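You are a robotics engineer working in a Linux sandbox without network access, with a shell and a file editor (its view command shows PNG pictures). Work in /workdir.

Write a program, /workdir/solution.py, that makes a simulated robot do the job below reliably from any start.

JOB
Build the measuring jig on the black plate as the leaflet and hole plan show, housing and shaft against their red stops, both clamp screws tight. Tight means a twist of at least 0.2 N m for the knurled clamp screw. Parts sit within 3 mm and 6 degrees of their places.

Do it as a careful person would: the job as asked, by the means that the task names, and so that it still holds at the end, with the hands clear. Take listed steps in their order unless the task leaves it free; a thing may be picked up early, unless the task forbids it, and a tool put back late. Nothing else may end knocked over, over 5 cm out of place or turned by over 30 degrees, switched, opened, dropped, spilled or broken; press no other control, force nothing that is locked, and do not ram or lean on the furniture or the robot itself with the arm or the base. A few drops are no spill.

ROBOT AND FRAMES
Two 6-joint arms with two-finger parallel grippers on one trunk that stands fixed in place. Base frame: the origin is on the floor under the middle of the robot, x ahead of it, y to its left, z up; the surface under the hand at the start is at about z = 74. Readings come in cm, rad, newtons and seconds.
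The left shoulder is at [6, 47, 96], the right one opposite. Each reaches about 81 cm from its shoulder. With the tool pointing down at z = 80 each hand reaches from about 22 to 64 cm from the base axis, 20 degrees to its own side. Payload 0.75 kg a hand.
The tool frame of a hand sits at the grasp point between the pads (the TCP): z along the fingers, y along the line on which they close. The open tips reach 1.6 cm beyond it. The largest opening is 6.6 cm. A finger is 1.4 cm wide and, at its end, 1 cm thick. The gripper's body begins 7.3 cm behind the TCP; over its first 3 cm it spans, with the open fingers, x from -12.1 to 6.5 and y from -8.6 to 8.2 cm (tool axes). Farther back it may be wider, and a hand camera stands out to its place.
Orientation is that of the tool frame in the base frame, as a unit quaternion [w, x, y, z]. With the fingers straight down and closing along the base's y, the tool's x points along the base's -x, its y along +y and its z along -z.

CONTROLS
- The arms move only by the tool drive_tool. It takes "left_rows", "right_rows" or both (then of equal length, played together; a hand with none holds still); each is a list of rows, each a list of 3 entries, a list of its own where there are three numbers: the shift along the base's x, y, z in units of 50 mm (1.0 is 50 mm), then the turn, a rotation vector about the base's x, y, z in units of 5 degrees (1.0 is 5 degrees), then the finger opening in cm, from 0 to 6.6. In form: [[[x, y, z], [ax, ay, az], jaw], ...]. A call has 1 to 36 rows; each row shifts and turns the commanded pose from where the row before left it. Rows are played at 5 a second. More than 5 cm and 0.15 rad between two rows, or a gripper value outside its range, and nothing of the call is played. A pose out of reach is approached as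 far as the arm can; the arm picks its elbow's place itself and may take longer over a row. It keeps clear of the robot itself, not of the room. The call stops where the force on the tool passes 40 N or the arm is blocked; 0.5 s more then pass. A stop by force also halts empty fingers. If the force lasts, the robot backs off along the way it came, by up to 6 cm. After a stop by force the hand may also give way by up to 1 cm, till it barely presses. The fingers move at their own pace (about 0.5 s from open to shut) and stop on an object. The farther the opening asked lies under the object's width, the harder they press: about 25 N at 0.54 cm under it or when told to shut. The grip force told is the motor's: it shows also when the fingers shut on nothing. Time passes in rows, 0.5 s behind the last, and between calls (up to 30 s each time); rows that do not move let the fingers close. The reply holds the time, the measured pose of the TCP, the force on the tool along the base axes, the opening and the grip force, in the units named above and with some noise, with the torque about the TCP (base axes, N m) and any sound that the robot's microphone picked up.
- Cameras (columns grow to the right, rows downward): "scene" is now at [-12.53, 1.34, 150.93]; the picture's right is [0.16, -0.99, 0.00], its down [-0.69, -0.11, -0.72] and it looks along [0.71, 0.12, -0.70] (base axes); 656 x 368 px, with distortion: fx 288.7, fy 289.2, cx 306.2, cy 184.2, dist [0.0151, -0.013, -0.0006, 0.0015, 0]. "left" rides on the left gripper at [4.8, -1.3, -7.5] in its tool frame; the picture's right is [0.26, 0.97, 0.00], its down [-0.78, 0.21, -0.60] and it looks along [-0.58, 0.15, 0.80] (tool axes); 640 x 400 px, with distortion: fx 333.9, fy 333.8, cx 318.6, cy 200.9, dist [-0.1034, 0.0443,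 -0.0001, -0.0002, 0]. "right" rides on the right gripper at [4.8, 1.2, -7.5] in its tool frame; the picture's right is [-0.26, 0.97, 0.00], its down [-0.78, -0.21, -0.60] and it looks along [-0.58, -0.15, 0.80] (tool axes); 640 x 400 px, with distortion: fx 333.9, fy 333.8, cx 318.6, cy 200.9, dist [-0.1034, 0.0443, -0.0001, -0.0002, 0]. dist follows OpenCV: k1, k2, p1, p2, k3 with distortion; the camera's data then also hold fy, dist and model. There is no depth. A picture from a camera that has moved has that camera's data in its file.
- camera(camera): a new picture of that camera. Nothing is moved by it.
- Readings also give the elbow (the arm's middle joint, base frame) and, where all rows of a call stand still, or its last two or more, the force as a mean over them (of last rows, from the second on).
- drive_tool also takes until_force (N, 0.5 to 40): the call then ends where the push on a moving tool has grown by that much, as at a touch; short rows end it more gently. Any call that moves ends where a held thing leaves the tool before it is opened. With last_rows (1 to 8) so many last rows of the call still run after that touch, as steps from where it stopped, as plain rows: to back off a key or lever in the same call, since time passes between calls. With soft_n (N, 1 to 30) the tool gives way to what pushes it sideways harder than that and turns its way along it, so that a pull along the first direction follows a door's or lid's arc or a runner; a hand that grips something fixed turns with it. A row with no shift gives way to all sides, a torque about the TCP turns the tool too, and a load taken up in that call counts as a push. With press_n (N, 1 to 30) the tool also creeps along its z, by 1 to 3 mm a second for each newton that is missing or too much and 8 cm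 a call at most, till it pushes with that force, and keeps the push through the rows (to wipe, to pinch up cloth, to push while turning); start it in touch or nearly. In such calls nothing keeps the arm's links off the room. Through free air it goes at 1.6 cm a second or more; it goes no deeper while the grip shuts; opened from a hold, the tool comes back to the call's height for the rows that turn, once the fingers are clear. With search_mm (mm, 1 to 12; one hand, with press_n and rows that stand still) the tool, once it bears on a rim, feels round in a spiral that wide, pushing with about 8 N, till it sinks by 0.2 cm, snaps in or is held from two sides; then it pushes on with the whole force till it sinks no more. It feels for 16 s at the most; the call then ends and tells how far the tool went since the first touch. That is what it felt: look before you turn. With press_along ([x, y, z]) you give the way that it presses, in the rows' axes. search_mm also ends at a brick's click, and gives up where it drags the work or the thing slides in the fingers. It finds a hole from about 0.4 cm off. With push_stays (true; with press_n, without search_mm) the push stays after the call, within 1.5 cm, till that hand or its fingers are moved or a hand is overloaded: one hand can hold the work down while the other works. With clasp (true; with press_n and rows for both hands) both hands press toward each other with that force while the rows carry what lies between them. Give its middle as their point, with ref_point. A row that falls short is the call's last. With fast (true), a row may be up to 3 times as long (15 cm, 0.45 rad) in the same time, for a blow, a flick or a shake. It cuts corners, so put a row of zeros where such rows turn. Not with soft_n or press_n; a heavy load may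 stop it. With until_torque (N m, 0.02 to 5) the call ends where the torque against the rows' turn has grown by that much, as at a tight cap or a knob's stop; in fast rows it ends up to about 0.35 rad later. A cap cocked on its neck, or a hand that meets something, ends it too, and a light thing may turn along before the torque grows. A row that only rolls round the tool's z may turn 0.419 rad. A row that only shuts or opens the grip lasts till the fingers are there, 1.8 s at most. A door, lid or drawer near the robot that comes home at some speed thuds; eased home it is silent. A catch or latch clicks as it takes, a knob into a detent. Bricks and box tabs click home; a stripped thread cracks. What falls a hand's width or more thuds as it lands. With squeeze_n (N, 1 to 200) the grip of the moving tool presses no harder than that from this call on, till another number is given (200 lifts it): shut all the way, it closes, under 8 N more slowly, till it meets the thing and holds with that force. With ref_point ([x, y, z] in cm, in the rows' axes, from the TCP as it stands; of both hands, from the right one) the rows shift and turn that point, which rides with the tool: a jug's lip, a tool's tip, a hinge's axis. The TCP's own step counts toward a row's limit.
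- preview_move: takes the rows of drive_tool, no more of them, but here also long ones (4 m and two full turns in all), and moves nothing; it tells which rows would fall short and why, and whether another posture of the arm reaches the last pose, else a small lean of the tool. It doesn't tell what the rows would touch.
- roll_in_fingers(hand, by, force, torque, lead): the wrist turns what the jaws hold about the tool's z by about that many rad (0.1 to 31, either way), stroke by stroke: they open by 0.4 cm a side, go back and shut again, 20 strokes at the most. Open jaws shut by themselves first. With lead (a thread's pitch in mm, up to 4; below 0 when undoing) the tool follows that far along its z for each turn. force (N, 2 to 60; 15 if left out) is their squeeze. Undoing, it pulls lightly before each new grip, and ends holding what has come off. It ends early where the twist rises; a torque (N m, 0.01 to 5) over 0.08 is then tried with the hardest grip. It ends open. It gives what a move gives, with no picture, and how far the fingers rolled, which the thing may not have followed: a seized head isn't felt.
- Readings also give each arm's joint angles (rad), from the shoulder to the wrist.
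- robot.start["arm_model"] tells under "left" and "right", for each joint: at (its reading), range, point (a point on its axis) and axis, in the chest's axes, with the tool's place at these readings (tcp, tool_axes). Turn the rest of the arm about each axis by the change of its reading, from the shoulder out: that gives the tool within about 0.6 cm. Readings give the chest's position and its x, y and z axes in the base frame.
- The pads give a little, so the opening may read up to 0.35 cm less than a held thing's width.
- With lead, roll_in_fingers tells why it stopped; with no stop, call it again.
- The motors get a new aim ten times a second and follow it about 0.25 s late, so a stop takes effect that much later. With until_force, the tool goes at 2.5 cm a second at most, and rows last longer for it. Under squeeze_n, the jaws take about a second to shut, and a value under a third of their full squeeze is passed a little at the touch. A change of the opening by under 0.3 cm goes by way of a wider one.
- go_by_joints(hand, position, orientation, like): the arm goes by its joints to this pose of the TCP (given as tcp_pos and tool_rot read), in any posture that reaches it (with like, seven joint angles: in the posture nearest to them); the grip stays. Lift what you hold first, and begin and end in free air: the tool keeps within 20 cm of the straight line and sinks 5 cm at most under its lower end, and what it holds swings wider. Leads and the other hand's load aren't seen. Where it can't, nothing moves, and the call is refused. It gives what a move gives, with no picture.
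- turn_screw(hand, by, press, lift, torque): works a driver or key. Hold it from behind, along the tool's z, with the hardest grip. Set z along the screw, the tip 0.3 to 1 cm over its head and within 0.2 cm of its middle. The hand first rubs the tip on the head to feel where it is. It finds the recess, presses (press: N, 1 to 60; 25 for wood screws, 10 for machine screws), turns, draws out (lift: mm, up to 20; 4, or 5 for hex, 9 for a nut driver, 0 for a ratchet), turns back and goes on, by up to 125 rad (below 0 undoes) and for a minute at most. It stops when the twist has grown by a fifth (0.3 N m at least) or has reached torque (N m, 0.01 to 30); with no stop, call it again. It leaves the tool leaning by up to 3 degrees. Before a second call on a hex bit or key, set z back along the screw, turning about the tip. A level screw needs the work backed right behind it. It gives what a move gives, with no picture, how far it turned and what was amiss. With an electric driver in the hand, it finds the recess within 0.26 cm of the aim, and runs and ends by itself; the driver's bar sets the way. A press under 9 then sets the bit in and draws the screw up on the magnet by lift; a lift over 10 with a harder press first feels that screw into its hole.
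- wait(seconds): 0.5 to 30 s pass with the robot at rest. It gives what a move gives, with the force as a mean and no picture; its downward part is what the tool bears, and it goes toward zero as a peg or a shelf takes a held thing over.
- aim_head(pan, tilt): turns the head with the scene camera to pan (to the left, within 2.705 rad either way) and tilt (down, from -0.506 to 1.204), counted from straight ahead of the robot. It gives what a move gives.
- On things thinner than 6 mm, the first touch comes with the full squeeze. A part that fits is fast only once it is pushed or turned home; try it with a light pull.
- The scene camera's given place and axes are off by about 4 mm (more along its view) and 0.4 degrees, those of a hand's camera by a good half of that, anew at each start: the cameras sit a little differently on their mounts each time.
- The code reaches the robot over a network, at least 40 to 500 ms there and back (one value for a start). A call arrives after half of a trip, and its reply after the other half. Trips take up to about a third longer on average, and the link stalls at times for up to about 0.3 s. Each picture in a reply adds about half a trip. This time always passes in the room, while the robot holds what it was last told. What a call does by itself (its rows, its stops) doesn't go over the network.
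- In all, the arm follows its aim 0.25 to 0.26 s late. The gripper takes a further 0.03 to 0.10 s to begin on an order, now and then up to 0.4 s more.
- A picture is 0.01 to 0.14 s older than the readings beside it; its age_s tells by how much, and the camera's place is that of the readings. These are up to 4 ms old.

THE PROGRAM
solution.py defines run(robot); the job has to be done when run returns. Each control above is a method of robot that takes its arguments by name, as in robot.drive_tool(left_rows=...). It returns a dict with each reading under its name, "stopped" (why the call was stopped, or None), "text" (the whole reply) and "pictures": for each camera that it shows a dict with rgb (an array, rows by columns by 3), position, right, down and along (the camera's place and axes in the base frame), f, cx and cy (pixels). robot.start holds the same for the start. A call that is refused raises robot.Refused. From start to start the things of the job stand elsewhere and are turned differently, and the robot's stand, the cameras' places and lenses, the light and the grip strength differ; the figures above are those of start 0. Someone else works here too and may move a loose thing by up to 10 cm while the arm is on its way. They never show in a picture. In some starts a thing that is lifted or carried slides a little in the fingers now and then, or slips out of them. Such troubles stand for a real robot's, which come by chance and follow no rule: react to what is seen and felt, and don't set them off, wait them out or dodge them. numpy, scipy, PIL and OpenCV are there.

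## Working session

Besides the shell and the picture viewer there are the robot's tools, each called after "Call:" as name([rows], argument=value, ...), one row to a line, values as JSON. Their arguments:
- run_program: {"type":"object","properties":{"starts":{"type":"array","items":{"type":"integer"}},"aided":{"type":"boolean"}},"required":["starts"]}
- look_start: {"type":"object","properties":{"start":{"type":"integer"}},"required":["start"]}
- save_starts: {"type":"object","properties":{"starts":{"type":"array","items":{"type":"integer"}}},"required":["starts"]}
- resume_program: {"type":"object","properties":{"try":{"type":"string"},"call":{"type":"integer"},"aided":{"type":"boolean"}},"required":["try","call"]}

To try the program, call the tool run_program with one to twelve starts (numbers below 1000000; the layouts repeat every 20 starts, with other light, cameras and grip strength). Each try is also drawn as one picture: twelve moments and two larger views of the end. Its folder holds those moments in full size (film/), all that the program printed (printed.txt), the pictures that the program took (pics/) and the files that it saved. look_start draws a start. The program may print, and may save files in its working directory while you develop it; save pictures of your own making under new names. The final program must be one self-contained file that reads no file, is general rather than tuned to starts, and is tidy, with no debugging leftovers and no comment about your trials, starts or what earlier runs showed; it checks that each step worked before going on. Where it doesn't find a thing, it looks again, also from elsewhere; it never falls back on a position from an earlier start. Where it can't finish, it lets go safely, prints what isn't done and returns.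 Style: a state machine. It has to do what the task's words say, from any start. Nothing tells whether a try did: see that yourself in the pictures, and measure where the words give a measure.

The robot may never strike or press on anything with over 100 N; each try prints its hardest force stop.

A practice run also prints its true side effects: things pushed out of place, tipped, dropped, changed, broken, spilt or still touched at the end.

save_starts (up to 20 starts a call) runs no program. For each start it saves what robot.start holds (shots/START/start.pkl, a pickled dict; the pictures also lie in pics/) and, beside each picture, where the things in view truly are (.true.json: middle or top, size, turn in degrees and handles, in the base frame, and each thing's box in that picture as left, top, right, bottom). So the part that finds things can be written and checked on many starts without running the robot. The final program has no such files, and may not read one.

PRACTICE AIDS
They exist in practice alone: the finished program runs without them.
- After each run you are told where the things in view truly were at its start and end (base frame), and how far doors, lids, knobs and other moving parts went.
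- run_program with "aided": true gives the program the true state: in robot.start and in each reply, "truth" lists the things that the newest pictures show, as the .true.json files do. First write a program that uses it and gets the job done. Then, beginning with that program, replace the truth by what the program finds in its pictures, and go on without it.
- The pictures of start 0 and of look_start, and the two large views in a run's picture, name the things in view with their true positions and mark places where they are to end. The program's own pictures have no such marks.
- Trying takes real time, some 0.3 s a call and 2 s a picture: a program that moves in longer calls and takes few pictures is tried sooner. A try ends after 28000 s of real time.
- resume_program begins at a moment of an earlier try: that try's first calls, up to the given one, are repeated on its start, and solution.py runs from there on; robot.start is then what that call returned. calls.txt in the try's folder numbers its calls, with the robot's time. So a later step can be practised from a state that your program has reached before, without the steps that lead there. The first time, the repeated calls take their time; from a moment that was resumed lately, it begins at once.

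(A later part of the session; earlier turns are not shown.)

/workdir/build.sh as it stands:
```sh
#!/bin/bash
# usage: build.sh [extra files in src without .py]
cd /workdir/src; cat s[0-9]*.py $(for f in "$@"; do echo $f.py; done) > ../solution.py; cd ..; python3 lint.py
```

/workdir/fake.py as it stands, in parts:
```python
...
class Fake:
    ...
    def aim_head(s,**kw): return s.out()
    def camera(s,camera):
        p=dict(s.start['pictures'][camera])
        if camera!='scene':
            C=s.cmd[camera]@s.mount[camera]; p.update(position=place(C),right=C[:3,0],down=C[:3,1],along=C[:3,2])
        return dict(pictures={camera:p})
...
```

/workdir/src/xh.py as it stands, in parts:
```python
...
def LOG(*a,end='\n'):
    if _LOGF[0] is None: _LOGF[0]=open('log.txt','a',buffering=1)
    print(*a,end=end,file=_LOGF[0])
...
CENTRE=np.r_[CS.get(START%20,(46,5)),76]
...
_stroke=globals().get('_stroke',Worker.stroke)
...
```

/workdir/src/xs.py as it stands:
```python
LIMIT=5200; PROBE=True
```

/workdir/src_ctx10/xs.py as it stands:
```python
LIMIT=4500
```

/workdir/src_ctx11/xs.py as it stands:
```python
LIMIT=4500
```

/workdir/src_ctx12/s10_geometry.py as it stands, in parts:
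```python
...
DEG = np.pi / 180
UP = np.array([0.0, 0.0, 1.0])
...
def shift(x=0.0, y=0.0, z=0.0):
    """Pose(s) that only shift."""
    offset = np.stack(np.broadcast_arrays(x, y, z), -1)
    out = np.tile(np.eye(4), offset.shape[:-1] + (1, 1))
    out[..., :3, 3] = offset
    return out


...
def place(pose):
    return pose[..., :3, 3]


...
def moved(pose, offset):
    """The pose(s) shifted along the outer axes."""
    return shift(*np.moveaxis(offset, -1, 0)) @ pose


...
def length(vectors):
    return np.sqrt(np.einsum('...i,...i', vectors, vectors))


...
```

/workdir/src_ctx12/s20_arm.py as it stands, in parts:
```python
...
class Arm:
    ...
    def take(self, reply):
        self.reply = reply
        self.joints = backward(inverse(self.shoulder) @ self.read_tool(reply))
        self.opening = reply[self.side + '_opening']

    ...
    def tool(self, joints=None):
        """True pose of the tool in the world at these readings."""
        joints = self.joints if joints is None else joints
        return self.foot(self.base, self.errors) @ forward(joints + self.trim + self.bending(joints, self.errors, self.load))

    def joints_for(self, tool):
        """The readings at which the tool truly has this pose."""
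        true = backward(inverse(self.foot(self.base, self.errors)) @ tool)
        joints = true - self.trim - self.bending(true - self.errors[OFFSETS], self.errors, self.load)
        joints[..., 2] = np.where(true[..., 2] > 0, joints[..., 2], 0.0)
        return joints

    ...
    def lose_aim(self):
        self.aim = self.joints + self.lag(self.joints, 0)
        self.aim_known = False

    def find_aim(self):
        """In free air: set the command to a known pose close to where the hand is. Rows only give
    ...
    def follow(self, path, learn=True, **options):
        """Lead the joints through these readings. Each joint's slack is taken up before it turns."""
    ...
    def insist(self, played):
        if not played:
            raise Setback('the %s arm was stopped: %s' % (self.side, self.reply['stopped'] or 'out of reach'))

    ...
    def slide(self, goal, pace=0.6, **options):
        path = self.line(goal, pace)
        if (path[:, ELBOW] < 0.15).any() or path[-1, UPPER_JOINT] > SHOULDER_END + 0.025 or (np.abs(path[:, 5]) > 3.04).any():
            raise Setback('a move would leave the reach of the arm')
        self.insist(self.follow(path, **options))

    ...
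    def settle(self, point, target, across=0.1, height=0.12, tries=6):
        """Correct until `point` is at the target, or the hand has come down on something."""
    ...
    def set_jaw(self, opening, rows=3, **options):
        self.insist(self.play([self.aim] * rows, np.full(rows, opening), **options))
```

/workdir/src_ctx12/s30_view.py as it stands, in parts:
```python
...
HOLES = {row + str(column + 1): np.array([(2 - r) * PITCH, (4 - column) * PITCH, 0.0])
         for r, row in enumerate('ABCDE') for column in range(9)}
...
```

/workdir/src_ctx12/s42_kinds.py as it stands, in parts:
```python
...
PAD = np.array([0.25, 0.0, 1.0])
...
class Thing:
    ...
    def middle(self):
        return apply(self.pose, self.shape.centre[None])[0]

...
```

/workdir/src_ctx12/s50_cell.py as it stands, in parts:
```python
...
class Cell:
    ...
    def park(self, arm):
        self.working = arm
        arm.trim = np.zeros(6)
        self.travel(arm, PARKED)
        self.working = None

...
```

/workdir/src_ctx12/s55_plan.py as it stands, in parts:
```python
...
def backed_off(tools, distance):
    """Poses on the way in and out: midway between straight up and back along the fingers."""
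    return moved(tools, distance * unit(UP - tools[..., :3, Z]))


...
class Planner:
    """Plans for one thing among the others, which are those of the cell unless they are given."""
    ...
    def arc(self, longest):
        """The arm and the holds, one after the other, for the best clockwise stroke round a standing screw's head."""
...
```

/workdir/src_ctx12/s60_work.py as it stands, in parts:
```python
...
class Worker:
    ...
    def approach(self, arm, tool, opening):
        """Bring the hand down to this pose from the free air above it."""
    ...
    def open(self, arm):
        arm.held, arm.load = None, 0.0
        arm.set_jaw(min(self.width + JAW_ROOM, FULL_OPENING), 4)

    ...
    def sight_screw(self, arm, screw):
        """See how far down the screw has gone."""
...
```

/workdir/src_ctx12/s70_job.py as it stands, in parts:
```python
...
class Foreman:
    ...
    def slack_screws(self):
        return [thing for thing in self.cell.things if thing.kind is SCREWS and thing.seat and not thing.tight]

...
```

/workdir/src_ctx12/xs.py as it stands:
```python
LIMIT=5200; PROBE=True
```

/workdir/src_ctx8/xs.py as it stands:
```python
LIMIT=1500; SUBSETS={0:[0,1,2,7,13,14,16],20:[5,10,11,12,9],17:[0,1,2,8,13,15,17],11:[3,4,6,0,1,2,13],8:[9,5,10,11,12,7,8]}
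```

```bash
cd /workdir; cat src/s55_plan.py
```

```text
# ---------------------------------------------------------------------------------------------
# Planning: which arm takes a thing how, and where it is set down on the way if need be
# ---------------------------------------------------------------------------------------------

STEEPEST_LEAN, STEEPEST_JAWS = 62 * DEG, 35 * DEG
STOPOVER_COST, UNCHECKED_COST, HIDDEN_TIP_COST = 5.0, 1.0, 10.0
ARC_STEP = 7.5 * DEG
MOST_RESCUES = 10
JOINT_ROOM = np.array([0.07, 0.015, 0.07, 0.07, 0.07, 0.07])

Move = collections.namedtuple('Move', 'cost thing arm tool hold width seat stance rough', defaults=[False])
Sweep = collections.namedtuple('Sweep', 'cost thing arm start end after')


def backed_off(tools, distance):
    """Poses on the way in and out: midway between straight up and back along the fingers."""
    return moved(tools, distance * unit(UP - tools[..., :3, Z]))


def wrists(arm, tools):
    """Where the wrist is for these poses, counted from the shoulder."""
    return place(tools) - HAND * tools[:, :3, Z] - place(arm.foot(arm.base, arm.errors))


def strain(arm, tools):
    """How awkward these poses are for the arm; infinite where it cannot take them and rise from them."""
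    costs, wrist = np.full(len(tools), np.inf), wrists(arm, tools)
    index = np.nonzero((length(wrist) < 59.5) & (length(wrist + 9.5 * UP) < 59.9) & (length(wrist[:, :2]) > 14)
                       & (-tools[:, Z, Z] > np.cos(STEEPEST_LEAN)) & (np.abs(tools[:, Z, Y]) < np.sin(STEEPEST_JAWS)))[0]
    joints = arm.joints_for(tools[index])
    _, _, bend, roll, pitch, spin = joints.T
    costs[index] = np.where(within_limits(joints, JOINT_ROOM), 0, np.inf) + (
        (np.arccos(np.clip(-tools[index, Z, Z], -1, 1)) / 0.7) ** 2 + 8 * tools[index, Z, Y] ** 2 + 0.3 * roll ** 2
        + 1.5 * ramp(-bend, -0.85, -0.4) + ramp(-pitch, -0.65, -0.3) + ramp(pitch, 1.85, 2.05) + ramp(np.abs(spin), 2.6, 2.9))
    return costs


def bodies_of(things):
    return [(PLATE, UPRIGHT)] + [(thing.shape, thing.pose) for thing in things]


def distance_to(bodies, points):
    return np.min([shape.distance(apply(inverse(pose), points)) for shape, pose in bodies] + [np.full(len(points), np.inf)], 0)


class Planner:
    """Plans for one thing among the others, which are those of the cell unless they are given."""

    def __init__(self, cell, thing, others=None):
        self.cell, self.thing, self.kind = cell, thing, thing.kind
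        self.others = [other for other in (cell.things if others is None else others) if other is not thing]
        self.obstacles = bodies_of(self.others) + cell.walls(None)[:-2]
        self.loose = [(other.shape, other.pose) for other in self.others if other.seat is None and other.kind.loose]
        self.open_holes = PLAIN_HOLES[heights(bodies_of(self.others), PLAIN_HOLES[:, :2]) < 0.1]

    def around(self, pose, reach):
        return [body for body in self.obstacles if distance_to([body], place(pose)[None])[0] < reach]

    def room(self, pose, tools, openings):
        """How much room the hand has at these poses, and on its ways in and out, with the thing in that pose."""
        around, room = self.around(pose, 28), np.full(len(tools), 0.4)
        for opening in np.unique(openings):
            points, needs = hand_points(opening)
            for way, itself in [(tools, 0), (backed_off(tools, 1.5), 1), (backed_off(tools, 3.2), 1),
                                (backed_off(tools, 5), 1), (moved(tools, 2 * UP), 0), (moved(tools, 4.5 * UP), 0)]:
                index = np.nonzero((openings == opening) & (room > 0))[0]
                if len(index):
                    room[index] = np.minimum(room[index], clearance(
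                        way[index], points, needs, around + [(self.kind.shape, pose)] * itself, enough=0.4))
        return room

    def crowding(self, pose, tools, openings):
        room = self.room(pose, tools, openings)
        return np.where(room > 0, 1.5 * (1 - room / 0.4) ** 2, np.inf) + self.cell.regret(tools)

    def blindness(self, arm, pose, tools):
        """A cost for seeing few of the plate's rings from just above these poses."""
        if not len(tools) or length(PLAIN_HOLES[:, :2] - place(pose)[:2]).min() > 3:
            return 0.0
        rings = self.cell.sights(arm, moved(tools, 3 * UP), self.open_holes, 2.0)[0].sum(1)
        return (2.4 if self.kind is SCREWS else 1.2) * np.exp(-rings / 4)

    def tools(self, pose, holds):
        """The tool's poses for each hold and each of the thing's stances in this pose."""
        return self.kind.levelled(pose) @ self.kind.stances @ holds[:, None]

    def costs(self, pose, exact=True, holds=None, widths=None):
        """For each arm and hold: the least cost of having the thing in this pose, and the tool's pose then."""
        holds, widths = (self.kind.holds, self.kind.widths) if holds is None else (holds, widths)
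        tools = self.tools(pose, holds)
        flat = tools.reshape(-1, 4, 4)
        costs = np.array([strain(arm, flat) for arm in self.cell.arms])
        if exact:
            index = np.nonzero(np.isfinite(costs).any(0))[0]
            costs[:, index] += self.crowding(pose, flat[index], np.repeat(widths + JAW_ROOM, tools.shape[1])[index])
            for arm, own in zip(self.cell.arms, costs):
                own[np.isfinite(own)] += self.blindness(arm, pose, flat[np.isfinite(own)])
        else:
            costs += UNCHECKED_COST
        costs = costs.reshape((-1,) + tools.shape[:2]) + self.kind.stance_costs
        return costs.min(2), tools[np.arange(len(holds)), costs.argmin(2)]

    def stance(self, arm, hold, width, seat):
        """The pose in which this arm can best put the thing into the seat with this hold, or None."""
        costs, tools = (values[self.cell.arms.index(arm), 0] for values in self.costs(seat.pose, True, hold[None], np.array([width])))
        return tools @ inverse(hold) if np.isfinite(costs) else None

    def grasp_cost(self, pose):
        """About the least cost of taking the thing from this pose."""
        kind = self.kind
        for some in np.split(np.argsort((self.costs(pose, False)[0] + kind.hold_costs).min(0)), [6, 30]):
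            cost = (self.costs(pose, True, kind.holds[some], kind.widths[some])[0] + kind.hold_costs[some]).min(initial=np.inf)
            if np.isfinite(cost):
                break
        return cost

    def seat_costs(self, seat, exact):
        blocked = exact and distance_to(self.loose, apply(seat.pose, self.kind.shape.skin)).min() < 0.5
        costs = self.costs(seat.pose, exact)[0] + (np.inf if blocked else 0.0)
        if self.kind is SCREWS and seat.depth:
            eyes = place(self.kind.holds @ self.cell.arms[0].lens()) - place(seat.tip)
            costs += HIDDEN_TIP_COST * (length(eyes[:, :2]) < 0.28 * eyes[:, Z])
        return costs

    def buried(self):
        """Whether another thing lies on this one."""
        return any(distance_to([(self.kind.shape, self.thing.pose)], apply(shift(z=-0.4) @ other.pose, other.shape.skin)).min() < -0.15
                   for other in self.others if other.kind.loose and other.middle()[Z] > self.thing.middle()[Z] + 0.2)

    def free_spots(self, count):
        """Places on the mat with room for the thing: some between the arms, some near it."""
        spots = self.cell.open_mat(1.0)
        spots = spots[within(self.cell.seen_mat, spots, 5.5) & ((spots[:, X] < 0) | (np.abs(spots[:, Y]) > 30))]
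        room = np.minimum(distance_to(self.obstacles, spots), self.kind.shape.radius + 4)
        spots, room = spots[room > 4.5], room[room > 4.5]
        reaches = np.array([length(spots - place(arm.base @ arm.shoulder)) for arm in self.cell.arms])
        prices = np.array([reaches.max(0), length(spots - self.thing.middle()) + 2 * np.abs(reaches.min(0) - 46)]) - 1.5 * room
        chosen = []
        for k in range(min(count, len(spots))):
            chosen.append(spots[prices[k % 2].argmin()])
            prices += 100 * (length(spots - chosen[-1]) < 7)
        return np.reshape(chosen, (-1, 3)) * [1, 1, 0] + TABLE * UP

    def on_mat(self, lies):
        """Seats at free places on the mat, with the thing lying in one of these ways."""
        shape, seats = self.kind.shape, []
        for spot, lie in itertools.product(self.free_spots(6), lies):
            lying = pose_from(lie[:3, :3], np.zeros(3)) @ shift(*-shape.centre)
            for pose in shift(*spot) @ ROUND[::24 if self.kind.round and abs(lie[Z, Z]) == 1 else 2] @ shift(z=-apply(lying, shape.corners)[:, Z].min()) @ lying:
                skin = apply(pose, shape.skin[::4])
                if distance_to(self.obstacles, skin).min() > 1.2 and within(self.cell.seen_mat, skin, 1.0).all():
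                    seats.append(Seat(self.kind, pose, 'the mat', shape.centre))
        return seats

    def stopovers(self):
        """Seats in which the thing can wait: in spare holes of the plate, or lying on the mat."""
        kind, seats = self.kind, []
        if kind.spigot and kind is not SCREWS:
            taken = bodies_of(self.others)[1:] + [(seat.kind.shape, seat.pose) for seat in FULL_JIG]
            seats += [in_hole(kind, name, yaw) for name, hole in HOLES.items() for yaw in range(0, 1 if kind.round else 180, 30)
                      if distance_to(taken, hole + np.arange(0.5, 5)[:, None] * UP).min() > 1.55]
        seats += self.on_mat([lie for lie in kind.lies if lie[Z, Z] < 0.5] if kind.spigot else kind.lies[:1])
        return [seat for seat in seats if length(seat.miss(self.thing.pose) * np.repeat([1, 5], 3)) > 1.5]

    def way_out(self, arm, hold, width, seats):
        """The easiest of these seats that the thing can be put in with this hold, and its pose there."""
        own = self.cell.arms.index(arm)
        costs = [self.costs(seat.pose, False, hold[None], np.array([width]))[0][own, 0] for seat in seats]
        for k in np.argsort(costs)[:np.isfinite(costs).sum()]:
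            stance = self.stance(arm, hold, width, seats[k])
            if stance is not None:
                return seats[k], stance

    def first_move(self, goal, direct=True):
        """The first move on the best route to the goal, or None. Unless the route is to be direct, the
        thing will wait at its first stopover, and it does not matter what is in the way of the goal now."""
        kind = self.kind
        start, tools = self.costs(self.thing.pose)
        start = start + kind.hold_costs
        seats, table, exact = [goal], [self.seat_costs(goal, direct)], {0}
        if not np.isfinite(start).any() or not np.isfinite(table[0]).any() or self.buried():
            return None
        if not direct or (start + table[0]).min() > STOPOVER_COST + 2:
            seats += self.stopovers()
            table += [self.seat_costs(seat, False) for seat in seats[1:]]
        table = np.array(table)
        while len(exact) < 40:
            onward = [np.r_[0, np.full(len(seats) - 1, np.inf)]]
            for _ in range(3):
                carried = (table + onward[-1][:, None, None]).min(0)
                onward.append(np.r_[0, STOPOVER_COST + (table[1:] + kind.hold_costs + carried).min((1, 2), initial=np.inf)])
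            totals = start + table + onward.pop()[:, None, None]
            totals[0] += 0 if direct else np.inf
            first, arm, hold = np.unravel_index(totals.argmin(), totals.shape)
            if not np.isfinite(totals.min()):
                return None
            route = [first]
            while route[-1] != 0:
                route.append((table[route[-1]] + kind.hold_costs + table + onward.pop()[:, None, None]).min((1, 2)).argmin())
            if exact.issuperset(route):
                tool, arm, hold, width = tools[arm, hold], self.cell.arms[arm], kind.holds[hold], kind.widths[hold]
                return Move(totals.min(), self.thing, arm, tool, hold, width, seats[first], self.stance(arm, hold, width, seats[first]))
            for k in set(route) - exact:
                table[k] = self.seat_costs(seats[k], True)
            exact.update(route)

    def shove(self, seat):
        """For a thing that lies nearly right in the seat: the move that takes it there, or None."""
        if seat.is_near(self.thing.pose):
            kind, (costs, tools) = self.kind, self.costs(self.thing.pose)
            arm, hold = np.unravel_index((costs + kind.hold_costs).argmin(), costs.shape)
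            if np.isfinite(costs[arm, hold]):
                return Move(0.0, self.thing, self.cell.arms[arm], tools[arm, hold], kind.holds[hold], kind.widths[hold], seat, None)

    def arc(self, longest):
        """The arm and the holds, one after the other, for the best clockwise stroke round a standing screw's head."""
        angles, arcs = -np.arange(0, 2 * np.pi - 0.01, ARC_STEP), []
        holds = [hold for hold, _, _ in grips(0, 1.5, 2.6, 0, [0], STEEP, [0])]
        pose = shift(*HOLES[self.thing.seat.name]) @ shift(z=SCREW_SEATED)
        for arm, hold in itertools.product(self.cell.arms, holds):
            tools = pose @ turn(Z, angles) @ hold
            costs = strain(arm, tools)
            good = np.isfinite(costs)
            costs[good] += self.crowding(pose, tools[good], np.full(good.sum(), 2.6 + JAW_ROOM))
            joints, whim = arm.joints_for(tools), RANDOM.uniform(0, 1.5 * self.thing.mishaps)
            for first, count in itertools.product(range(len(angles)), range(4, round(longest / ARC_STEP) + 2)):
                index = (first + np.arange(count)) % len(angles)
                if np.abs(np.diff(joints[index], axis=0)).max() < 0.3:
                    arcs.append((costs[index].mean() + 70 / count + whim, arm, turn(Z, angles[index]) @ hold))
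        cost, *arc = min(arcs, key=lambda arc: arc[0], default=[np.inf])
        if not np.isfinite(cost):
            raise Setback('no hand can turn the screw at ' + self.thing.seat.name)
        return arc

    def rough_holds(self, arm):
        """The (cost, tool pose, width) of ways in which the fingers would meet the thing on opposite
        sides, square to it or not; the less a small miss would change that, the better."""
        pose, away = self.thing.pose, self.thing.middle() - place(arm.base @ arm.shoulder)
        heading, lean, spin, short = RANDOM.uniform([-1, 0, -np.pi, -0.3], [1, STEEPEST_LEAN, np.pi, 0.7], (12000, 4)).T
        tools = (shift(*apply(pose, RANDOM.choice(self.kind.filling, len(lean))).T) @ turn(Z, np.arctan2(away[Y], away[X]) + heading)
                 @ turn(Y, -lean) @ FINGERS_DOWN @ turn(Z, spin) @ shift(*-PAD) @ shift(z=-short))
        tools = tools[np.isfinite(strain(arm, tools))][:2500]
        x, y, z = np.moveaxis(apply(inverse(tools) @ pose, self.kind.shape.skin), -1, 0)
        covered = np.minimum(1.8 - z, 0.5 + 0.28 * (1.8 - z) - np.abs(x - PAD[X]))
        sides = np.array([[np.where(covered > depth, side * y, -9).max(1) for side in (-1, 1)] for depth in (-0.25, -0.1, 0.3, 0.55)])
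        tools, widths = tools @ shift(y=(sides[1, 1] - sides[1, 0]) / 2), 0.3 * np.round(sides[1].sum(0) / 0.3)
        costs = (strain(arm, tools) + 3 * np.minimum(sides[0] - sides[3], 0.8).sum(0)
                 + 12 * self.kind.mass * length((place(tools @ shift(*PAD)) - self.thing.middle())[:, :2]))
        good = np.isfinite(costs) & ((sides[1] - sides[2]).max(0) < 0.24) & (widths > 1) & (widths + JAW_ROOM < FULL_OPENING)
        costs = costs[good] + self.crowding(pose, tools[good], widths[good] + JAW_ROOM)
        return [(cost, tool, width) for cost, tool, width in zip(costs, tools[good], widths[good]) if np.isfinite(cost)
                and distance_to([(self.kind.shape, pose)], apply(tool, hand_points(width + JAW_ROOM)[0])).min() > 0]

    def haul(self):
        """A move with a rough hold that sets the thing down on a free part of the mat, or None."""
        holds = [] if self.buried() else [(*one, arm) for arm in self.cell.arms for one in self.rough_holds(arm)]
        LOG('  rough holds', len(holds))
        seats = self.on_mat([lie for lie in self.kind.lies if lie[Z, Z] > -0.5] if self.kind.spigot else self.kind.lies[:1])
        for cost, tool, width, arm in sorted(holds, key=first)[:15]:
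            hold = inverse(self.thing.pose) @ tool
            found = self.way_out(arm, hold, width, seats)
            if found:
                return Move(cost, self.thing, arm, tool, hold, width, *found, rough=True)

    def pushes(self):
        """Ways to push the thing with a fingertip: where, which way, how far, and its pose then. Where it
        is tall it topples; else it slides with even friction under it, and sticks to the finger."""
        shape, pose, middle = self.kind.shape, self.thing.pose, self.thing.middle()
        skin = apply(pose, shape.skin) - middle
        axis = np.linalg.svd((skin - skin.mean(0)) * [1, 1, 0], full_matrices=False)[2][0]
        gyration, bottom = np.mean(length(skin[:, :2]) ** 2), skin[:, Z].min()
        for way in turn(Z, np.arange(0, 360, 22.5) * DEG)[:, :3, :3] @ axis:
            side = np.cross(UP, way)
            along, across = skin @ way, skin @ side
            if np.ptp(skin[:, Z]) > 1.5 * np.ptp(along):
                fallen = nudged(shift(*middle - bottom * way), np.r_[0, 0, 0, np.pi / 2 * side]) @ shift(*-middle) @ pose
                fallen = moved(fallen, (middle[Z] + bottom - apply(fallen, shape.corners)[:, Z].min()) * UP)
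                if self.fits(fallen, 0.3):
                    yield middle + along.min() * way, way, 2.0, fallen
                continue
            for share in (0.12, 0.3, 0.5, 0.7, 0.88):
                spot, angle = skin[(along + 3 * np.abs(across - across.min() - share * np.ptp(across))).argmin()], 0.0
                here, ahead, aside = shape.distance(apply(inverse(pose), middle + spot - 0.3 * way + 0.1 * np.array([0 * way, way, side])))
                for distance in np.arange(0.5, 6.6, 0.5) if here - ahead > 0.6 * abs(aside - here) else ():
                    angle += 0.5 * np.cross(turn(Z, angle)[:3, :3] @ spot, way)[Z] / (gyration + spot[:2] @ spot[:2])
                    after = shift(*(middle + spot + distance * way)) @ turn(Z, angle) @ shift(*-middle - spot) @ pose
                    if abs(angle) > 1.1 or not self.fits(after, -0.1 if distance < 2 else 0.3):
                        break
                    if distance in (2.0, 3.5, 5.0, 6.5):
                        yield middle + spot, way, distance, after

    def fits(self, pose, room):
        """Whether the thing, pushed to this pose, is on the mat and that far from what is around it."""
        skin = apply(moved(pose, 0.5 * UP), self.kind.shape.skin[::3])
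        return (distance_to(self.around(pose, 12), skin).min() > room and within(self.cell.mat, skin, 1.0).all()
                and distance_to(self.loose, skin).min() > 4 * room)

    def shortfall(self, pose):
        """By about how many cm the best hold on the thing in this pose lacks reach and room."""
        tools = self.tools(pose, self.kind.holds)
        openings, tools = np.repeat(self.kind.widths + JAW_ROOM, tools.shape[1]), tools.reshape(-1, 4, 4)
        index = np.nonzero((tools[:, Z, Z] < -0.65) & (np.abs(tools[:, Z, Y]) < 0.5))[0]
        lacks = np.maximum(np.min([length(wrists(arm, tools[index])) for arm in self.cell.arms], 0) - 58, 0)
        some = np.nonzero(lacks < lacks.min(initial=99) + 4)[0]
        some = RANDOM.permutation(some)[:50]
        return (lacks[some] + 2.5 * (0.4 - self.room(pose, tools[index[some]], openings[index[some]]))).min(initial=99)

    def stroke(self, arm, spot, way, distance):
        """The easiest (cost, start, end) of the shut fingers for such a push, made more or less near their ends."""
        points, needs = hand_points(0.0)
        away = spot - place(arm.base @ arm.shoulder)
        heading, lean, spin, beyond = grid([-40, -20, 0, 20, 40], np.arange(0, 62, 5), [0, 45, -45, 90, -90, 160, -160], [0.4, 1.1, 1.8]).T
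        levels = apply(self.thing.pose, self.kind.shape.corners)[:, Z]
        floor = max(levels.min(), TABLE) + 0.25
        tools = (shift(*spot[:2], np.clip(spot[Z], floor + 0.3, (floor + levels.max()) / 2))
                 @ turn(Z, np.arctan2(away[Y], away[X]) + heading * DEG) @ turn(Y, -lean * DEG) @ FINGERS_DOWN
                 @ turn(Z, spin * DEG) @ shift(*-PAD) @ shift(z=beyond - 0.8))
        starts = moved(tools, np.maximum(floor - apply(tools, FINGER_POINTS)[..., Z].min(1), 0)[:, None] * UP)
        costs = strain(arm, moved(starts, -way)) + strain(arm, moved(starts, distance * way)) + 2 * np.abs(beyond - 1)
        starts, costs = starts[np.isfinite(costs)], costs[np.isfinite(costs)]
        touching = np.arange(len(starts))
        while len(touching):
            starts[touching] = moved(starts[touching], -0.3 * way)
            touching = touching[clearance(starts[touching], points[::2], 0.45, [(self.kind.shape, self.thing.pose)], -np.inf) < 0]
        for share, lift in ((0, 0), (1, 0), (0.5, 0), (0, 3), (1, 3)):
            tools = moved(starts, share * (distance + 0.6) * way + lift * UP)
            good = np.isfinite(strain(arm, tools)) | (lift > 0)
            good[good] = clearance(tools[good], points, needs, self.around(self.thing.pose, 34)) > 0
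            good[good] = clearance(tools[good], points, needs + 0.5, self.loose, -np.inf) > 0
            starts, costs = starts[good], costs[good]
        return min(zip(costs, starts, moved(starts, (distance + 0.6) * way)), key=first, default=None)

    def sweep(self):
        """A push with the fingertips that brings the thing nearer to where it can be taken, or None."""
        sweeps = []
        ranked = [(self.shortfall(after) + 0.1 * distance + RANDOM.uniform(0, 0.4 * self.thing.rescues), spot, way, distance, after)
                  for spot, way, distance, after in self.pushes()]
        for lack, *push, after in sorted(ranked, key=first):
            for arm in self.cell.arms:
                stroke = self.stroke(arm, *push)
                if stroke:
                    sweeps.append(Sweep(2 * lack + 0.2 * stroke[0] + 0.5 * min(self.grasp_cost(after), 10), self.thing, arm, *stroke[1:], after))
            if len(sweeps) >= 8:
                break
        return min(sweeps, key=first, default=None)

    def rescue(self):
        """For a thing that cannot be taken properly: a haul or a sweep, or None."""
        if self.thing.rescues < MOST_RESCUES:
            haul = self.haul()
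            return haul if haul and haul.cost < 8 and self.thing.mishaps % 3 < 2 else self.sweep() or haul
```

```bash
cd /workdir; cat src/s20_arm.py
```

```text
# ---------------------------------------------------------------------------------------------
# One arm: its calibrated model and a controller that allows for the friction in its joints
# ---------------------------------------------------------------------------------------------

FULL_OPENING = 6.6
READ_JOINTS = [0, 1, 3, 4, 5, 6]
SAGGING_JOINTS = [1, 2, 3, 4]
OFFSETS, LENS, SAG, FOOT = slice(0, 6), slice(6, 12), slice(12, 16), slice(16, 22)
ERROR_SPREAD = np.repeat([0.04, 0.18, 0.004, 0.002, 0.35, 0.005], [6, 3, 3, 4, 3, 3])
WAIST, UPPER_JOINT, ELBOW, EASY_JOINTS = 0, 1, 2, [0, 3, 4, 5]
WAG, SHOULDER_END = 0.01, 1.405
LAG_RANGE = np.array([0.006, 0.03, 0.02, 0.008, 0.008, 0.008])


class Setback(Exception):
    """A step did not work; the state machine looks again and tries anew."""


def camera_pose(picture):
    """Where the robot says that the camera of this picture is, in the base frame."""
    axes = np.array([picture['right'], picture['down'], picture['along']]).T
    return pose_from(Rotation.from_matrix(axes).as_matrix(), picture['position'])


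class Arm:
    """`errors` holds how far the joints' readings, the camera's mount and the arm's foot are off,
    and how much the links sag. `trim` is what the latest sight of the plate added to the joints."""

    def __init__(self, robot, side):
        self.robot, self.side = robot, side
        chest = np.array(robot.start['chest position'])
        self.shoulder = shift(*(chest + robot.start['arm_model'][side]['point'][1]))
        self.mount = inverse(self.read_tool(robot.start)) @ camera_pose(robot.start['pictures'][side])
        self.base = np.eye(4)
        self.errors, self.trim = np.zeros(len(ERROR_SPREAD)), np.zeros(6)
        self.load, self.jaw = 0.0, FULL_OPENING
        self.held, self.grip = None, None
        self.lag_learnt = np.zeros((2, 6))
        self.take(robot.start)
        self.aim, self.aim_known, self.elbow_rests = self.joints.copy(), False, False

    def read_tool(self, reply):
        w, x, y, z = reply[self.side + '_tool_rot']
        return pose_from(Rotation.from_quat([x, y, z, w]).as_matrix(), reply[self.side + '_tcp_pos'])

    def take(self, reply):
        self.reply = reply
        self.joints = backward(inverse(self.shoulder) @ self.read_tool(reply))
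        self.opening = reply[self.side + '_opening']

    def bending(self, joints, errors, load):
        angles = np.zeros(np.shape(joints)) + errors[OFFSETS]
        angles[..., SAGGING_JOINTS] += errors[SAG] * weight_torques(joints, load)[..., SAGGING_JOINTS]
        return angles

    def foot(self, base, errors):
        return nudged(base @ self.shoulder, errors[FOOT])

    def tool(self, joints=None):
        """True pose of the tool in the world at these readings."""
        joints = self.joints if joints is None else joints
        return self.foot(self.base, self.errors) @ forward(joints + self.trim + self.bending(joints, self.errors, self.load))

    def joints_for(self, tool):
        """The readings at which the tool truly has this pose."""
        true = backward(inverse(self.foot(self.base, self.errors)) @ tool)
        joints = true - self.trim - self.bending(true - self.errors[OFFSETS], self.errors, self.load)
        joints[..., 2] = np.where(true[..., 2] > 0, joints[..., 2], 0.0)
        return joints

    def lens(self, errors=None):
        """True pose of the camera in the tool frame."""
        return nudged(self.mount, (self.errors if errors is None else errors)[LENS])

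    def lag(self, joints, way):
        """How far the command must lie from the joints for them to slide the given way (-1 or 1); at 0
        friction holds them most surely."""
        torque = weight_torques(joints, self.load)
        middle = torque * [0, -2.65, -1.6, 0, -1.0, 0] + [0, -6, 0, 0, 0, 0]
        half = np.abs(torque) * [0, 1.45, 2.3, 0, 1.0, 0] + [2, 8.5, 1, 2.5, 2.5, 2.5]
        return (middle + way * half) / 1000 + (self.lag_learnt[1] * (1 + way) + self.lag_learnt[0] * (1 - way)) / 2

    def play(self, aims, jaws=None, **options):
        """Send the command through these joint angles, one to a row unless that is too long a step.
        Returns whether all rows were played."""
        jaws = np.full(len(aims), self.jaw) if jaws is None else jaws
        rows = []
        for aim, jaw in zip(np.minimum(aims, np.where(np.arange(6) == UPPER_JOINT, SHOULDER_END, np.inf)), jaws):
            for count in itertools.count(2):
                poses = forward(np.linspace(self.aim, aim, count))
                steps = gap(poses[:-1], poses[1:])
                if length(steps[:, :3]).max() < 4.5 and length(steps[:, 3:]).max() < 0.14:
                    break
            rows += [[(step[:3] / 5).tolist(), (step[3:] / DEG / 5).tolist(), float(jaw)] for step in steps]
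            self.aim = aim
        self.jaw = float(jaws[-1])
        for first in range(0, len(rows), 36):
            self.take(self.robot.drive_tool(**{self.side + '_rows': rows[first:first + 36]}, **options))
            if self.reply['stopped'] or any('out of reach' in key or 'fall' in key for key in self.reply):
                self.lose_aim()
                return False
        return True

    def lose_aim(self):
        self.aim = self.joints + self.lag(self.joints, 0)
        self.aim_known = False

    def find_aim(self):
        """In free air: set the command to a known pose close to where the hand is. Rows only give
        steps, so a stop or the sum of many small errors leaves the command unknown."""
        joints = self.aim if self.aim_known else np.clip(self.joints + self.lag(self.joints, -1), JOINT_LOW, JOINT_HIGH - 0.01)
        tool = self.shoulder @ forward(joints)
        x, y, z, w = Rotation.from_matrix(tool[:3, :3]).as_quat()
        try:
            before = self.joints
            self.take(self.robot.go_by_joints(hand=self.side, position=place(tool).tolist(), orientation=[w, x, y, z],
                                              like=self.reply[self.side + '_joint angles']))
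            LOG('    sync', self.aim_known, (self.joints - before) * 1000, self.lag_learnt.ravel() * 1000)
        except self.robot.Refused as trouble:
            LOG('   !! refused', trouble)
            return
        self.aim, self.aim_known, self.elbow_rests = joints, True, False

    def follow(self, path, learn=True, **options):
        """Lead the joints through these readings. Each joint's slack is taken up before it turns."""
        before, self.elbow_rests = self.joints, False
        path = np.vstack([before, path])
        lag = np.clip(self.aim - before, self.lag(before, -1), self.lag(before, 1))
        aims, way = [], np.zeros(6)
        for k in range(1, len(path)):
            ahead = path[min(k + 2, len(path) - 1)] - path[k - 1]
            way = np.where(np.abs(ahead) > 0.0006, np.sign(ahead), way)
            lag = np.where(way != 0, self.lag(path[k], way), lag)
            if k == 1 and len(path) > 2:
                aims.append(before + lag)
            aims.append(path[k] + lag)
        if not self.play(aims + aims[-1:], **options):
            return False
        if learn:
            self.learn(path[-1], way)
        return True

    def learn(self, wanted, way):
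        """After a move through free air: correct the lags by what the joints fell short."""
        miss = np.clip(wanted - self.joints, -0.01, 0.01) * [0.5, 0.6, 0.6, 0.4, 0.4, 0.4]
        self.lag_learnt = np.clip(self.lag_learnt + np.array([way < -0.9, way > 0.9]) * miss, -LAG_RANGE, LAG_RANGE)

    def insist(self, played):
        if not played:
            raise Setback('the %s arm was stopped: %s' % (self.side, self.reply['stopped'] or 'out of reach'))

    def line(self, goal, pace=0.6):
        """Readings along the straight way from the tool's pose to the goal, `pace` cm to a row."""
        start = self.tool()
        step = gap(start, goal)
        count = int(max(length(step[:3]) / pace, length(step[3:]) / 0.1)) + 1
        return self.joints_for(np.array([nudged(start, step * k / count) for k in range(1, count + 1)]))

    def slide(self, goal, pace=0.6, **options):
        path = self.line(goal, pace)
        if (path[:, ELBOW] < 0.15).any() or path[-1, UPPER_JOINT] > SHOULDER_END + 0.025 or (np.abs(path[:, 5]) > 3.04).any():
            raise Setback('a move would leave the reach of the arm')
        self.insist(self.follow(path, **options))

    def edge(self, point, target, upright=True, learn=True, wag=0.0):
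        """One small step of `point` (a pose in the tool frame) toward the target. The elbow rests, and
        so does the stiff shoulder unless the step is to go up or down. The waist may wag on the way."""
        now, free = self.tool() @ point, EASY_JOINTS + [UPPER_JOINT] if upright else EASY_JOINTS
        rates = gap(now, self.tool(self.joints + 0.001 * np.eye(6)[free]) @ point) / 0.001
        weights = np.array([1, 1, 1 if upright else 0.1, 1.5, 1.5, 1.5])
        step = np.zeros(6)
        step[free] = np.linalg.lstsq(np.vstack([rates.T * weights[:, None], 0.6 * np.eye(len(free))]),
                                     np.r_[gap(now, target) * weights, np.zeros(len(free))], rcond=None)[0]
        way, wanted = np.clip(step / 0.002, -1, 1), self.joints + step
        if upright:
            way[UPPER_JOINT] = np.sign(step[UPPER_JOINT])
        if wag:
            way[WAIST] = 1
        aim = wanted + self.lag(wanted, way)
        aim[ELBOW] = self.aim[ELBOW] if self.elbow_rests else aim[ELBOW]
        self.insist(self.play(aim + np.outer([0, wag, 0, -wag, -wag, 0] if wag else [0, 0], np.eye(6)[WAIST])))
        self.elbow_rests = True
        if learn:
            self.learn(wanted, way)
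        LOG('    edge', 'want', gap(now, target)[:3] * 10, 'left', gap(self.tool() @ point, target) * [10, 10, 10, 57, 57, 57], 'F', self.reply[self.side + '_ft_force'], 'dq', (wanted - self.joints) * 1000, learn, wag)

    def settle(self, point, target, across=0.1, height=0.12, tries=6):
        """Correct until `point` is at the target, or the hand has come down on something."""
        heights = []
        for _ in range(tries):
            miss = gap(self.tool() @ point, target)
            heights.append(-miss[Z])
            if len(heights) > 2 and min(heights[-3:]) > max(height, heights[-3] - 0.06):
                break
            if length(miss[:2]) > 0.8 or length(miss[3:]) > 2.5 * DEG:
                self.slide(target @ inverse(point))
            elif abs(miss[Z]) > height or length(miss[:2]) > across:
                self.edge(point, target, abs(miss[Z]) > height)
            else:
                break

    def hoist(self, point, target):
        """Raise `point` to the height of the target, keeping it plumb under that."""
        for _ in range(9):
            below = gap(self.tool() @ point, target)[Z]
            if below > 0.15:
                self.edge(point, moved(target, min(1.0 - below, 0.2) * UP), learn=False)

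    def press(self, point, target, wag=0.0, enough=-0.6):
        """Lower `point` straight toward the target till it sinks no more, or is low enough; returns how far
        above the target that is."""
        height, stalls = gap(target, self.tool() @ point)[Z], 0
        while stalls < 3 and height > enough:
            lead = np.clip(0.6 * height, 0.3 + 0.1 * stalls, 0.7)
            self.edge(point, moved(target, (height - lead) * UP), learn=False, wag=wag * (stalls > 0 and height > 0.2))
            before, height = height, gap(target, self.tool() @ point)[Z]
            stalls = stalls + 1 + (height < 0.15) if before - height < 0.07 else 0
        return height

    def seek(self, point, mouth, short, aside, wag):
        """Draw `point` lightly over the surface, outward from `short` of the mouth of a hole, `aside` of it
        and wagging. Returns whether it has dropped in."""
        outward = unit((place(mouth) - place(self.base @ self.shoulder)) * [1, 1, 0])
        mouth, along, stalls = moved(mouth, aside * np.cross(UP, outward)), -short, 0
        self.settle(point, moved(mouth, along * outward + 0.3 * UP), 0.12, 0.22, 4)
        miss = gap(mouth, self.tool() @ point)
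        for _ in range(14):
            height = miss[Z]
            self.edge(point, moved(mouth, along * outward + (height - 0.3 - 0.04 * min(stalls, 3)) * UP), learn=False, wag=wag * (height < 0.22))
            miss = gap(mouth, self.tool() @ point)
            LOG('      along %.2f at %.2f %.2f h %.2f' % (along, miss[:3] @ outward, np.cross(outward, miss[:3])[Z], miss[Z]))
            if miss[Z] < -0.45:
                return True
            if height - miss[Z] < 0.07:
                stalls += 1
                along += 0.09 * (miss[Z] < 0.3)
                if stalls > 1 and max(along, miss[:3] @ outward) > 0.3:
                    break
        return False

    def relax(self):
        """Stop pushing on what the hand touches."""
        self.insist(self.play([self.joints + self.lag(self.joints, 0)] * 2))

    def set_jaw(self, opening, rows=3, **options):
        self.insist(self.play([self.aim] * rows, np.full(rows, opening), **options))
```

```bash
cd /workdir; cat > src/xt.py <<'EOF'
RESUME={37:('019_start37',1164)}
def SETUP(job,z=4.27):
    c=job.cell; w=job.robot
    st=w.r.start
    for a in c.arms: a.take(st); a.lose_aim(); a.jaw=a.opening
    c.working=c.arms[0]
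    screw=job.foreman.slack_screws()[0]; screw.pose=shift(*HOLES[screw.seat.name])@shift(z=z)
    return c,w,screw,job.worker
def YAW(w,screw):
    r=w.camera(camera='scene')
    T=[t for t in r['truth'] if 'clamp screw' in t['name'] and length(t['centre']-CENTRE-screw.middle())<2.5]
    return 'YAW %s z %s n %d'%(T[0]['yaw'],T[0]['centre'][2],len(r['truth'])) if T else 'YAW ? n %d'%len(r['truth'])
def EXP(job):
    global STEEP
    c,w,screw,W=SETUP(job); pad=shift(*PAD); ALL=STEEP
    c.park(c.arms[0])
    for tilt in np.arange(.7,1.2,.04):
        w.aim_head(pan=1.57,tilt=float(tilt)); y=YAW(w,screw); LOG('tilt',tilt,y)
        if '?' not in y: break
    w.aim_head(pan=1.57,tilt=float(tilt)+.02)
    def yaw(arm):
        y=YAW(w,screw)
        if '?' in y:
            T=arm.tool(); arm.slide(moved(T,4*UP)); y=YAW(w,screw)+' up'
            if '?' in y: c.park(arm); y=YAW(w,screw)+' parked'; W.approach(arm,backed_off(T,2),3.8)
            arm.slide(T)
        return y
    def mine(leans,n,way=1,arc=45,dry=0):
        global STEEP
        STEEP=np.array(leans,float)
        try: arm,holds=Planner(c,screw).arc(arc*DEG)
        except Setback: LOG('no arc',leans); return
        holds=holds[::way]
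        LOG('MINE',arm.side,'lean %.0f'%(np.arccos(min(1,-holds[0,2,2]))/DEG),'c' if holds[0,2,0]<0 else 'd',way,len(holds))
        W.approach(arm,backed_off(shift(*place(screw.pose))@holds[0],2),3.8); W.sight_screw(arm,screw); arm.slide(screw.pose@holds[0])
        for k in range(-dry,n):
            z=screw.pose.copy(); t=_stroke(W,arm,screw,holds,k<0); screw.pose=z; arm.find_aim()
            LOG('RES stroke %d twist %.2f'%(k,t),yaw(arm) if k>=0 else '')
            arm.insist(arm.follow(arm.joints_for(moved(screw.pose@holds[::-1],.1*UP))))
    def roll(Ts):
        global STEEP
        STEEP=np.array([0.]); arm,holds=Planner(c,screw).arc(150*DEG); hold=holds[len(holds)//2]@shift(x=PAD[0])
        W.approach(arm,backed_off(screw.pose@hold,2),3.8); W.sight_screw(arm,screw); arm.slide(screw.pose@hold)
        for T,by in Ts:
            arm.settle(pad,screw.pose@hold@pad,.1,.15,5)
            r=w.roll_in_fingers(hand=arm.side,by=by,force=15,torque=T,lead=.6); arm.take(r); arm.lose_aim(); arm.jaw=arm.opening
            arm.set_jaw(3.8); arm.find_aim(); arm.slide(screw.pose@hold)
            LOG('RES roll',T,r['stopped'],r.get('fingers rolled'),yaw(arm)); W.sight_screw(arm,screw)
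    mine([0],2,1,150); mine([0],10,1,45,2)
    roll([(.2,3.),(.25,3.),(.4,3.)])
    mine([0],4,-1)
    roll([(.1,4.),(.15,3.),(.2,3.),(.25,3.),(.4,3.)])
    for leans in ([22.5],[-22.5],[0]):
        mine([0],3,-1); mine(leans,7,1,45,2)
    c.park(c.arms[0])
EOF
echo "LIMIT=5200; PROBE=False" > src/xs.py; ./build.sh xh xs xt
```

```text
(no output)
```

Call:
resume_program(try="019_start37", call=1227, aided=true)

```text
start 37: the program ran to its end; ended at 2432 s after 140 calls; force stops 0; side effects: none; picture: runs/021_start37/film.png
truly, at the start (base frame, cm): blue rest post middle [42.4, 54.8, 75.6], turned 54.0 degrees; blue rest post middle [59.3, 13.2, 75.6], turned 179.0 degrees; blue rest post middle [25.3, 15.0, 75.6], turned -171.0 degrees; red stop pin middle [32.6, 40.0, 77.7], turned -90.0 degrees; red stop pin middle [38.2, 34.6, 77.7], turned -82.0 degrees; red stop pin middle [43.8, 45.4, 77.7], turned -74.0 degrees; red stop pin middle [49.4, 40.0, 77.7], turned -66.0 degrees; green heel post middle [26.5, 28.8, 76.5], turned -26.0 degrees; green heel post middle [55.2, 7.5, 76.5], turned -174.0 degrees; steel vee block middle [36.2, 53.9, 76.1], turned 97.0 degrees; steel vee block middle [26.1, 54.5, 76.1], turned 117.0 degrees; white reference ball middle [25.0, 46.3, 77.3], turned 95.0 degrees; aluminium bearing housing middle [29.0, -17.5, 75.4], turned -63.0 degrees; brass shaft middle [38.1, -39.6, 75.2], turned -104.0 degrees; yellow clamp strap middle [63.1, -6.6, 74.5], turned -105.0 degrees; yellow clamp strap middle [45.1, -19.6, 74.5], turned 82.0 degrees
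truly, at the end (base frame, cm): red stop pin middle [41.0, 19.0, 77.6], turned -141.0 degrees; red stop pin middle [47.0, 10.0, 77.6], turned -122.0 degrees; red stop pin middle [47.0, 16.0, 77.6], turned 30.0 degrees; green heel post middle [44.0, 4.0, 77.3], turned -164.0 degrees; green heel post middle [35.0, 13.0, 77.3], turned -40.0 degrees; white reference ball middle [35.0, 22.0, 78.1], turned -1.0 degrees; aluminium bearing housing middle [43.1, 12.9, 79.4], turned -90.0 degrees; yellow clamp strap middle [38.0, 12.9, 79.7], turned 177.0 degrees; yellow clamp strap middle [44.2, 7.0, 79.7], turned -94.0 degrees; knurled clamp screw middle [38.0, 13.0, 78.8], turned 123.0 degrees; leaflet middle [63.4, 42.5, 87.3], turned -95.0 degrees
in roll
    arm.set_jaw(3.8); arm.find_aim(); arm.slide(screw.pose@hold)
                                      ~~~~~~~~~^^^^^^^^^^^^^^^^^
  File "solution.py", line 512, in slide
    raise Setback('a move would leave the reach of the arm')
<run_path>.Setback: a move would leave the reach of the arm
```

```bash
cd /workdir; grep -E "RES|tilt|MINE|screw |!!|END|Setback" runs/021_start37/log.txt | cut -c1-200; tail -20 runs/021_start37/log.txt | cut -c1-200
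```

```text
tilt 0.7 YAW 36.0 z 79.0 n 13
MINE left lean 0 c 1 21
   screw 0.89 [-3.    3.01  4.32] expected 4.27 0.10011978031698819
RES stroke 0 twist 0.06 YAW -113.0 z 78.9 n 11
RES stroke 1 twist 0.08 YAW 98.0 z 78.9 n 11
MINE left lean 0 c 1 7
   screw 0.89 [-3.    3.01  4.23] expected 4.32 0.13845748586661333
RES stroke -2 twist -0.01 
RES stroke -1 twist 0.02 
RES stroke 0 twist 0.03 YAW 53.0 z 78.9 n 12
RES stroke 1 twist 0.11 YAW 7.0 z 78.8 n 12
RES stroke 2 twist 0.06 YAW -38.0 z 78.8 n 12
RES stroke 3 twist 0.04 YAW -83.0 z 78.8 n 12
RES stroke 4 twist 0.06 YAW -128.0 z 78.8 n 12
RES stroke 5 twist 0.05 YAW -174.0 z 78.8 n 12
RES stroke 6 twist 0.16 YAW 141.0 z 78.8 n 12
RES stroke 7 twist 0.26 YAW 128.0 z 78.8 n 12
RES stroke 8 twist 0.19 YAW 126.0 z 78.8 n 12
RES stroke 9 twist 0.17 YAW 125.0 z 78.8 n 12
   screw 0.87 [-2.99  3.    4.11] expected 4.23 0.19314351398030596
   !! 1286 the twist at the wrist rose to the torque asked for {'fingers rolled': 0.209, 'strokes': 2}
RES roll 0.2 the twist at the wrist rose to the torque asked for 0.209 YAW 125.0 z 78.8 n 10
   screw 0.80 [-2.99  3.    4.09] expected 4.11 0.16937153362002358
   !! 1296 None {'fingers rolled': 3.002, 'strokes': 4}
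RES roll 0.25 None 3.002 YAW 124.0 z 78.8 n 11
   screw 0.76 [-2.98  3.    4.07] expected 4.09 0.23364696628302845
   !! 1302 None {'fingers rolled': 2.827, 'strokes': 4}
    raise Setback('a move would leave the reach of the arm')
<run_path>.Setback: a move would leave the reach of the arm
END 1304 20 2432.2 547.2879731655121 2.02796071
RES roll 0.25 None 3.002 YAW 124.0 z 78.8 n 11
   trim 11 [ 0.22  0.21 -0.17  0.03 -0.02 -0.01]
   screw 0.76 [-2.98  3.    4.07] expected 4.09 0.23364696628302845
   !! 1302 None {'fingers rolled': 2.827, 'strokes': 4}
    sync False [ -1.12  -0.18  -0.44  -0.67   0.52 -72.29] [-1.26  1.04  1.77  1.77  2.   -3.28 -0.25  1.1  -5.09 -1.43 -0.04 -0.54]
Traceback (most recent call last):
  File "solution.py", line 2761, in run
    try: EXP(job) if 'EXP' in globals() else job.run(state)
         ~~~^^^^^
  File "solution.py", line 2815, in EXP
    roll([(.2,3.),(.25,3.),(.4,3.)])
    ~~~~^^^^^^^^^^^^^^^^^^^^^^^^^^^^
  File "solution.py", line 2812, in roll
    arm.set_jaw(3.8); arm.find_aim(); arm.slide(screw.pose@hold)
                                      ~~~~~~~~~^^^^^^^^^^^^^^^^^
  File "solution.py", line 512, in slide
    raise Setback('a move would leave the reach of the arm')
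<run_path>.Setback: a move would leave the reach of the arm

END 1304 20 2432.2 547.2879731655121 2.02796071
```

```bash
cd /workdir; python3 - <<'EOF'
s=open('src/xt.py').read()
s=s.replace("arm.set_jaw(3.8); arm.find_aim(); arm.slide(screw.pose@hold)\n","arm.set_jaw(3.8); arm.find_aim()\n            try: arm.slide(screw.pose@hold)\n            except Setback: W.approach(arm,backed_off(screw.pose@hold,2),3.8); arm.slide(screw.pose@hold)\n")
a=s.index("    mine([0],2,1,150)")
s=s[:a]+'''    mine([0],3,1,150); mine([0],7,1,45,2)
    for leans in ([22.5],[-22.5],[33.75,-33.75],[45,-45]):
        mine(leans,2,-1); mine(leans,6,1,45,2)
    mine([0],3,-1)
    roll([(.1,4.),(.15,2.),(.2,2.),(.25,2.),(.4,2.)])
    c.park(c.arms[0])
'''
open('src/xt.py','w').write(s)
EOF
./build.sh xh xs xt
```

```text
(no output)
```

Call:
resume_program(try="019_start37", call=1227, aided=true)

```text
start 37: the program ran to its end; ended at 2992 s after 523 calls; force stops 0; side effects: none; picture: runs/022_start37/film.png
truly, at the start (base frame, cm): blue rest post middle [42.4, 54.8, 75.6], turned 54.0 degrees; blue rest post middle [59.3, 13.2, 75.6], turned 179.0 degrees; blue rest post middle [25.3, 15.0, 75.6], turned -171.0 degrees; red stop pin middle [32.6, 40.0, 77.7], turned -90.0 degrees; red stop pin middle [38.2, 34.6, 77.7], turned -82.0 degrees; red stop pin middle [43.8, 45.4, 77.7], turned -74.0 degrees; red stop pin middle [49.4, 40.0, 77.7], turned -66.0 degrees; green heel post middle [26.5, 28.8, 76.5], turned -26.0 degrees; green heel post middle [55.2, 7.5, 76.5], turned -174.0 degrees; steel vee block middle [36.2, 53.9, 76.1], turned 97.0 degrees; steel vee block middle [26.1, 54.5, 76.1], turned 117.0 degrees; white reference ball middle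 [25.0, 46.3, 77.3], turned 95.0 degrees; aluminium bearing housing middle [29.0, -17.5, 75.4], turned -63.0 degrees; brass shaft middle [38.1, -39.6, 75.2], turned -104.0 degrees; yellow clamp strap middle [63.1, -6.6, 74.5], turned -105.0 degrees; yellow clamp strap middle [45.1, -19.6, 74.5], turned 82.0 degrees
truly, at the end (base frame, cm): red stop pin middle [41.0, 19.1, 77.6], turned -142.0 degrees; red stop pin middle [47.0, 10.0, 77.6], turned -122.0 degrees; red stop pin middle [47.0, 16.0, 77.6], turned 30.0 degrees; green heel post middle [44.0, 4.0, 77.3], turned -164.0 degrees; green heel post middle [35.0, 13.0, 77.3], turned -38.0 degrees; white reference ball middle [35.0, 22.0, 78.1], turned -1.0 degrees; aluminium bearing housing middle [43.1, 13.1, 79.4], turned -90.0 degrees; yellow clamp strap middle [38.0, 13.1, 79.7], turned 180.0 degrees; yellow clamp strap middle [44.2, 7.1, 79.7], turned -94.0 degrees; knurled clamp screw middle [38.0, 13.0, 78.8], turned 126.0 degrees; leaflet middle [63.4, 42.5, 87.3], turned -95.0 degrees
```

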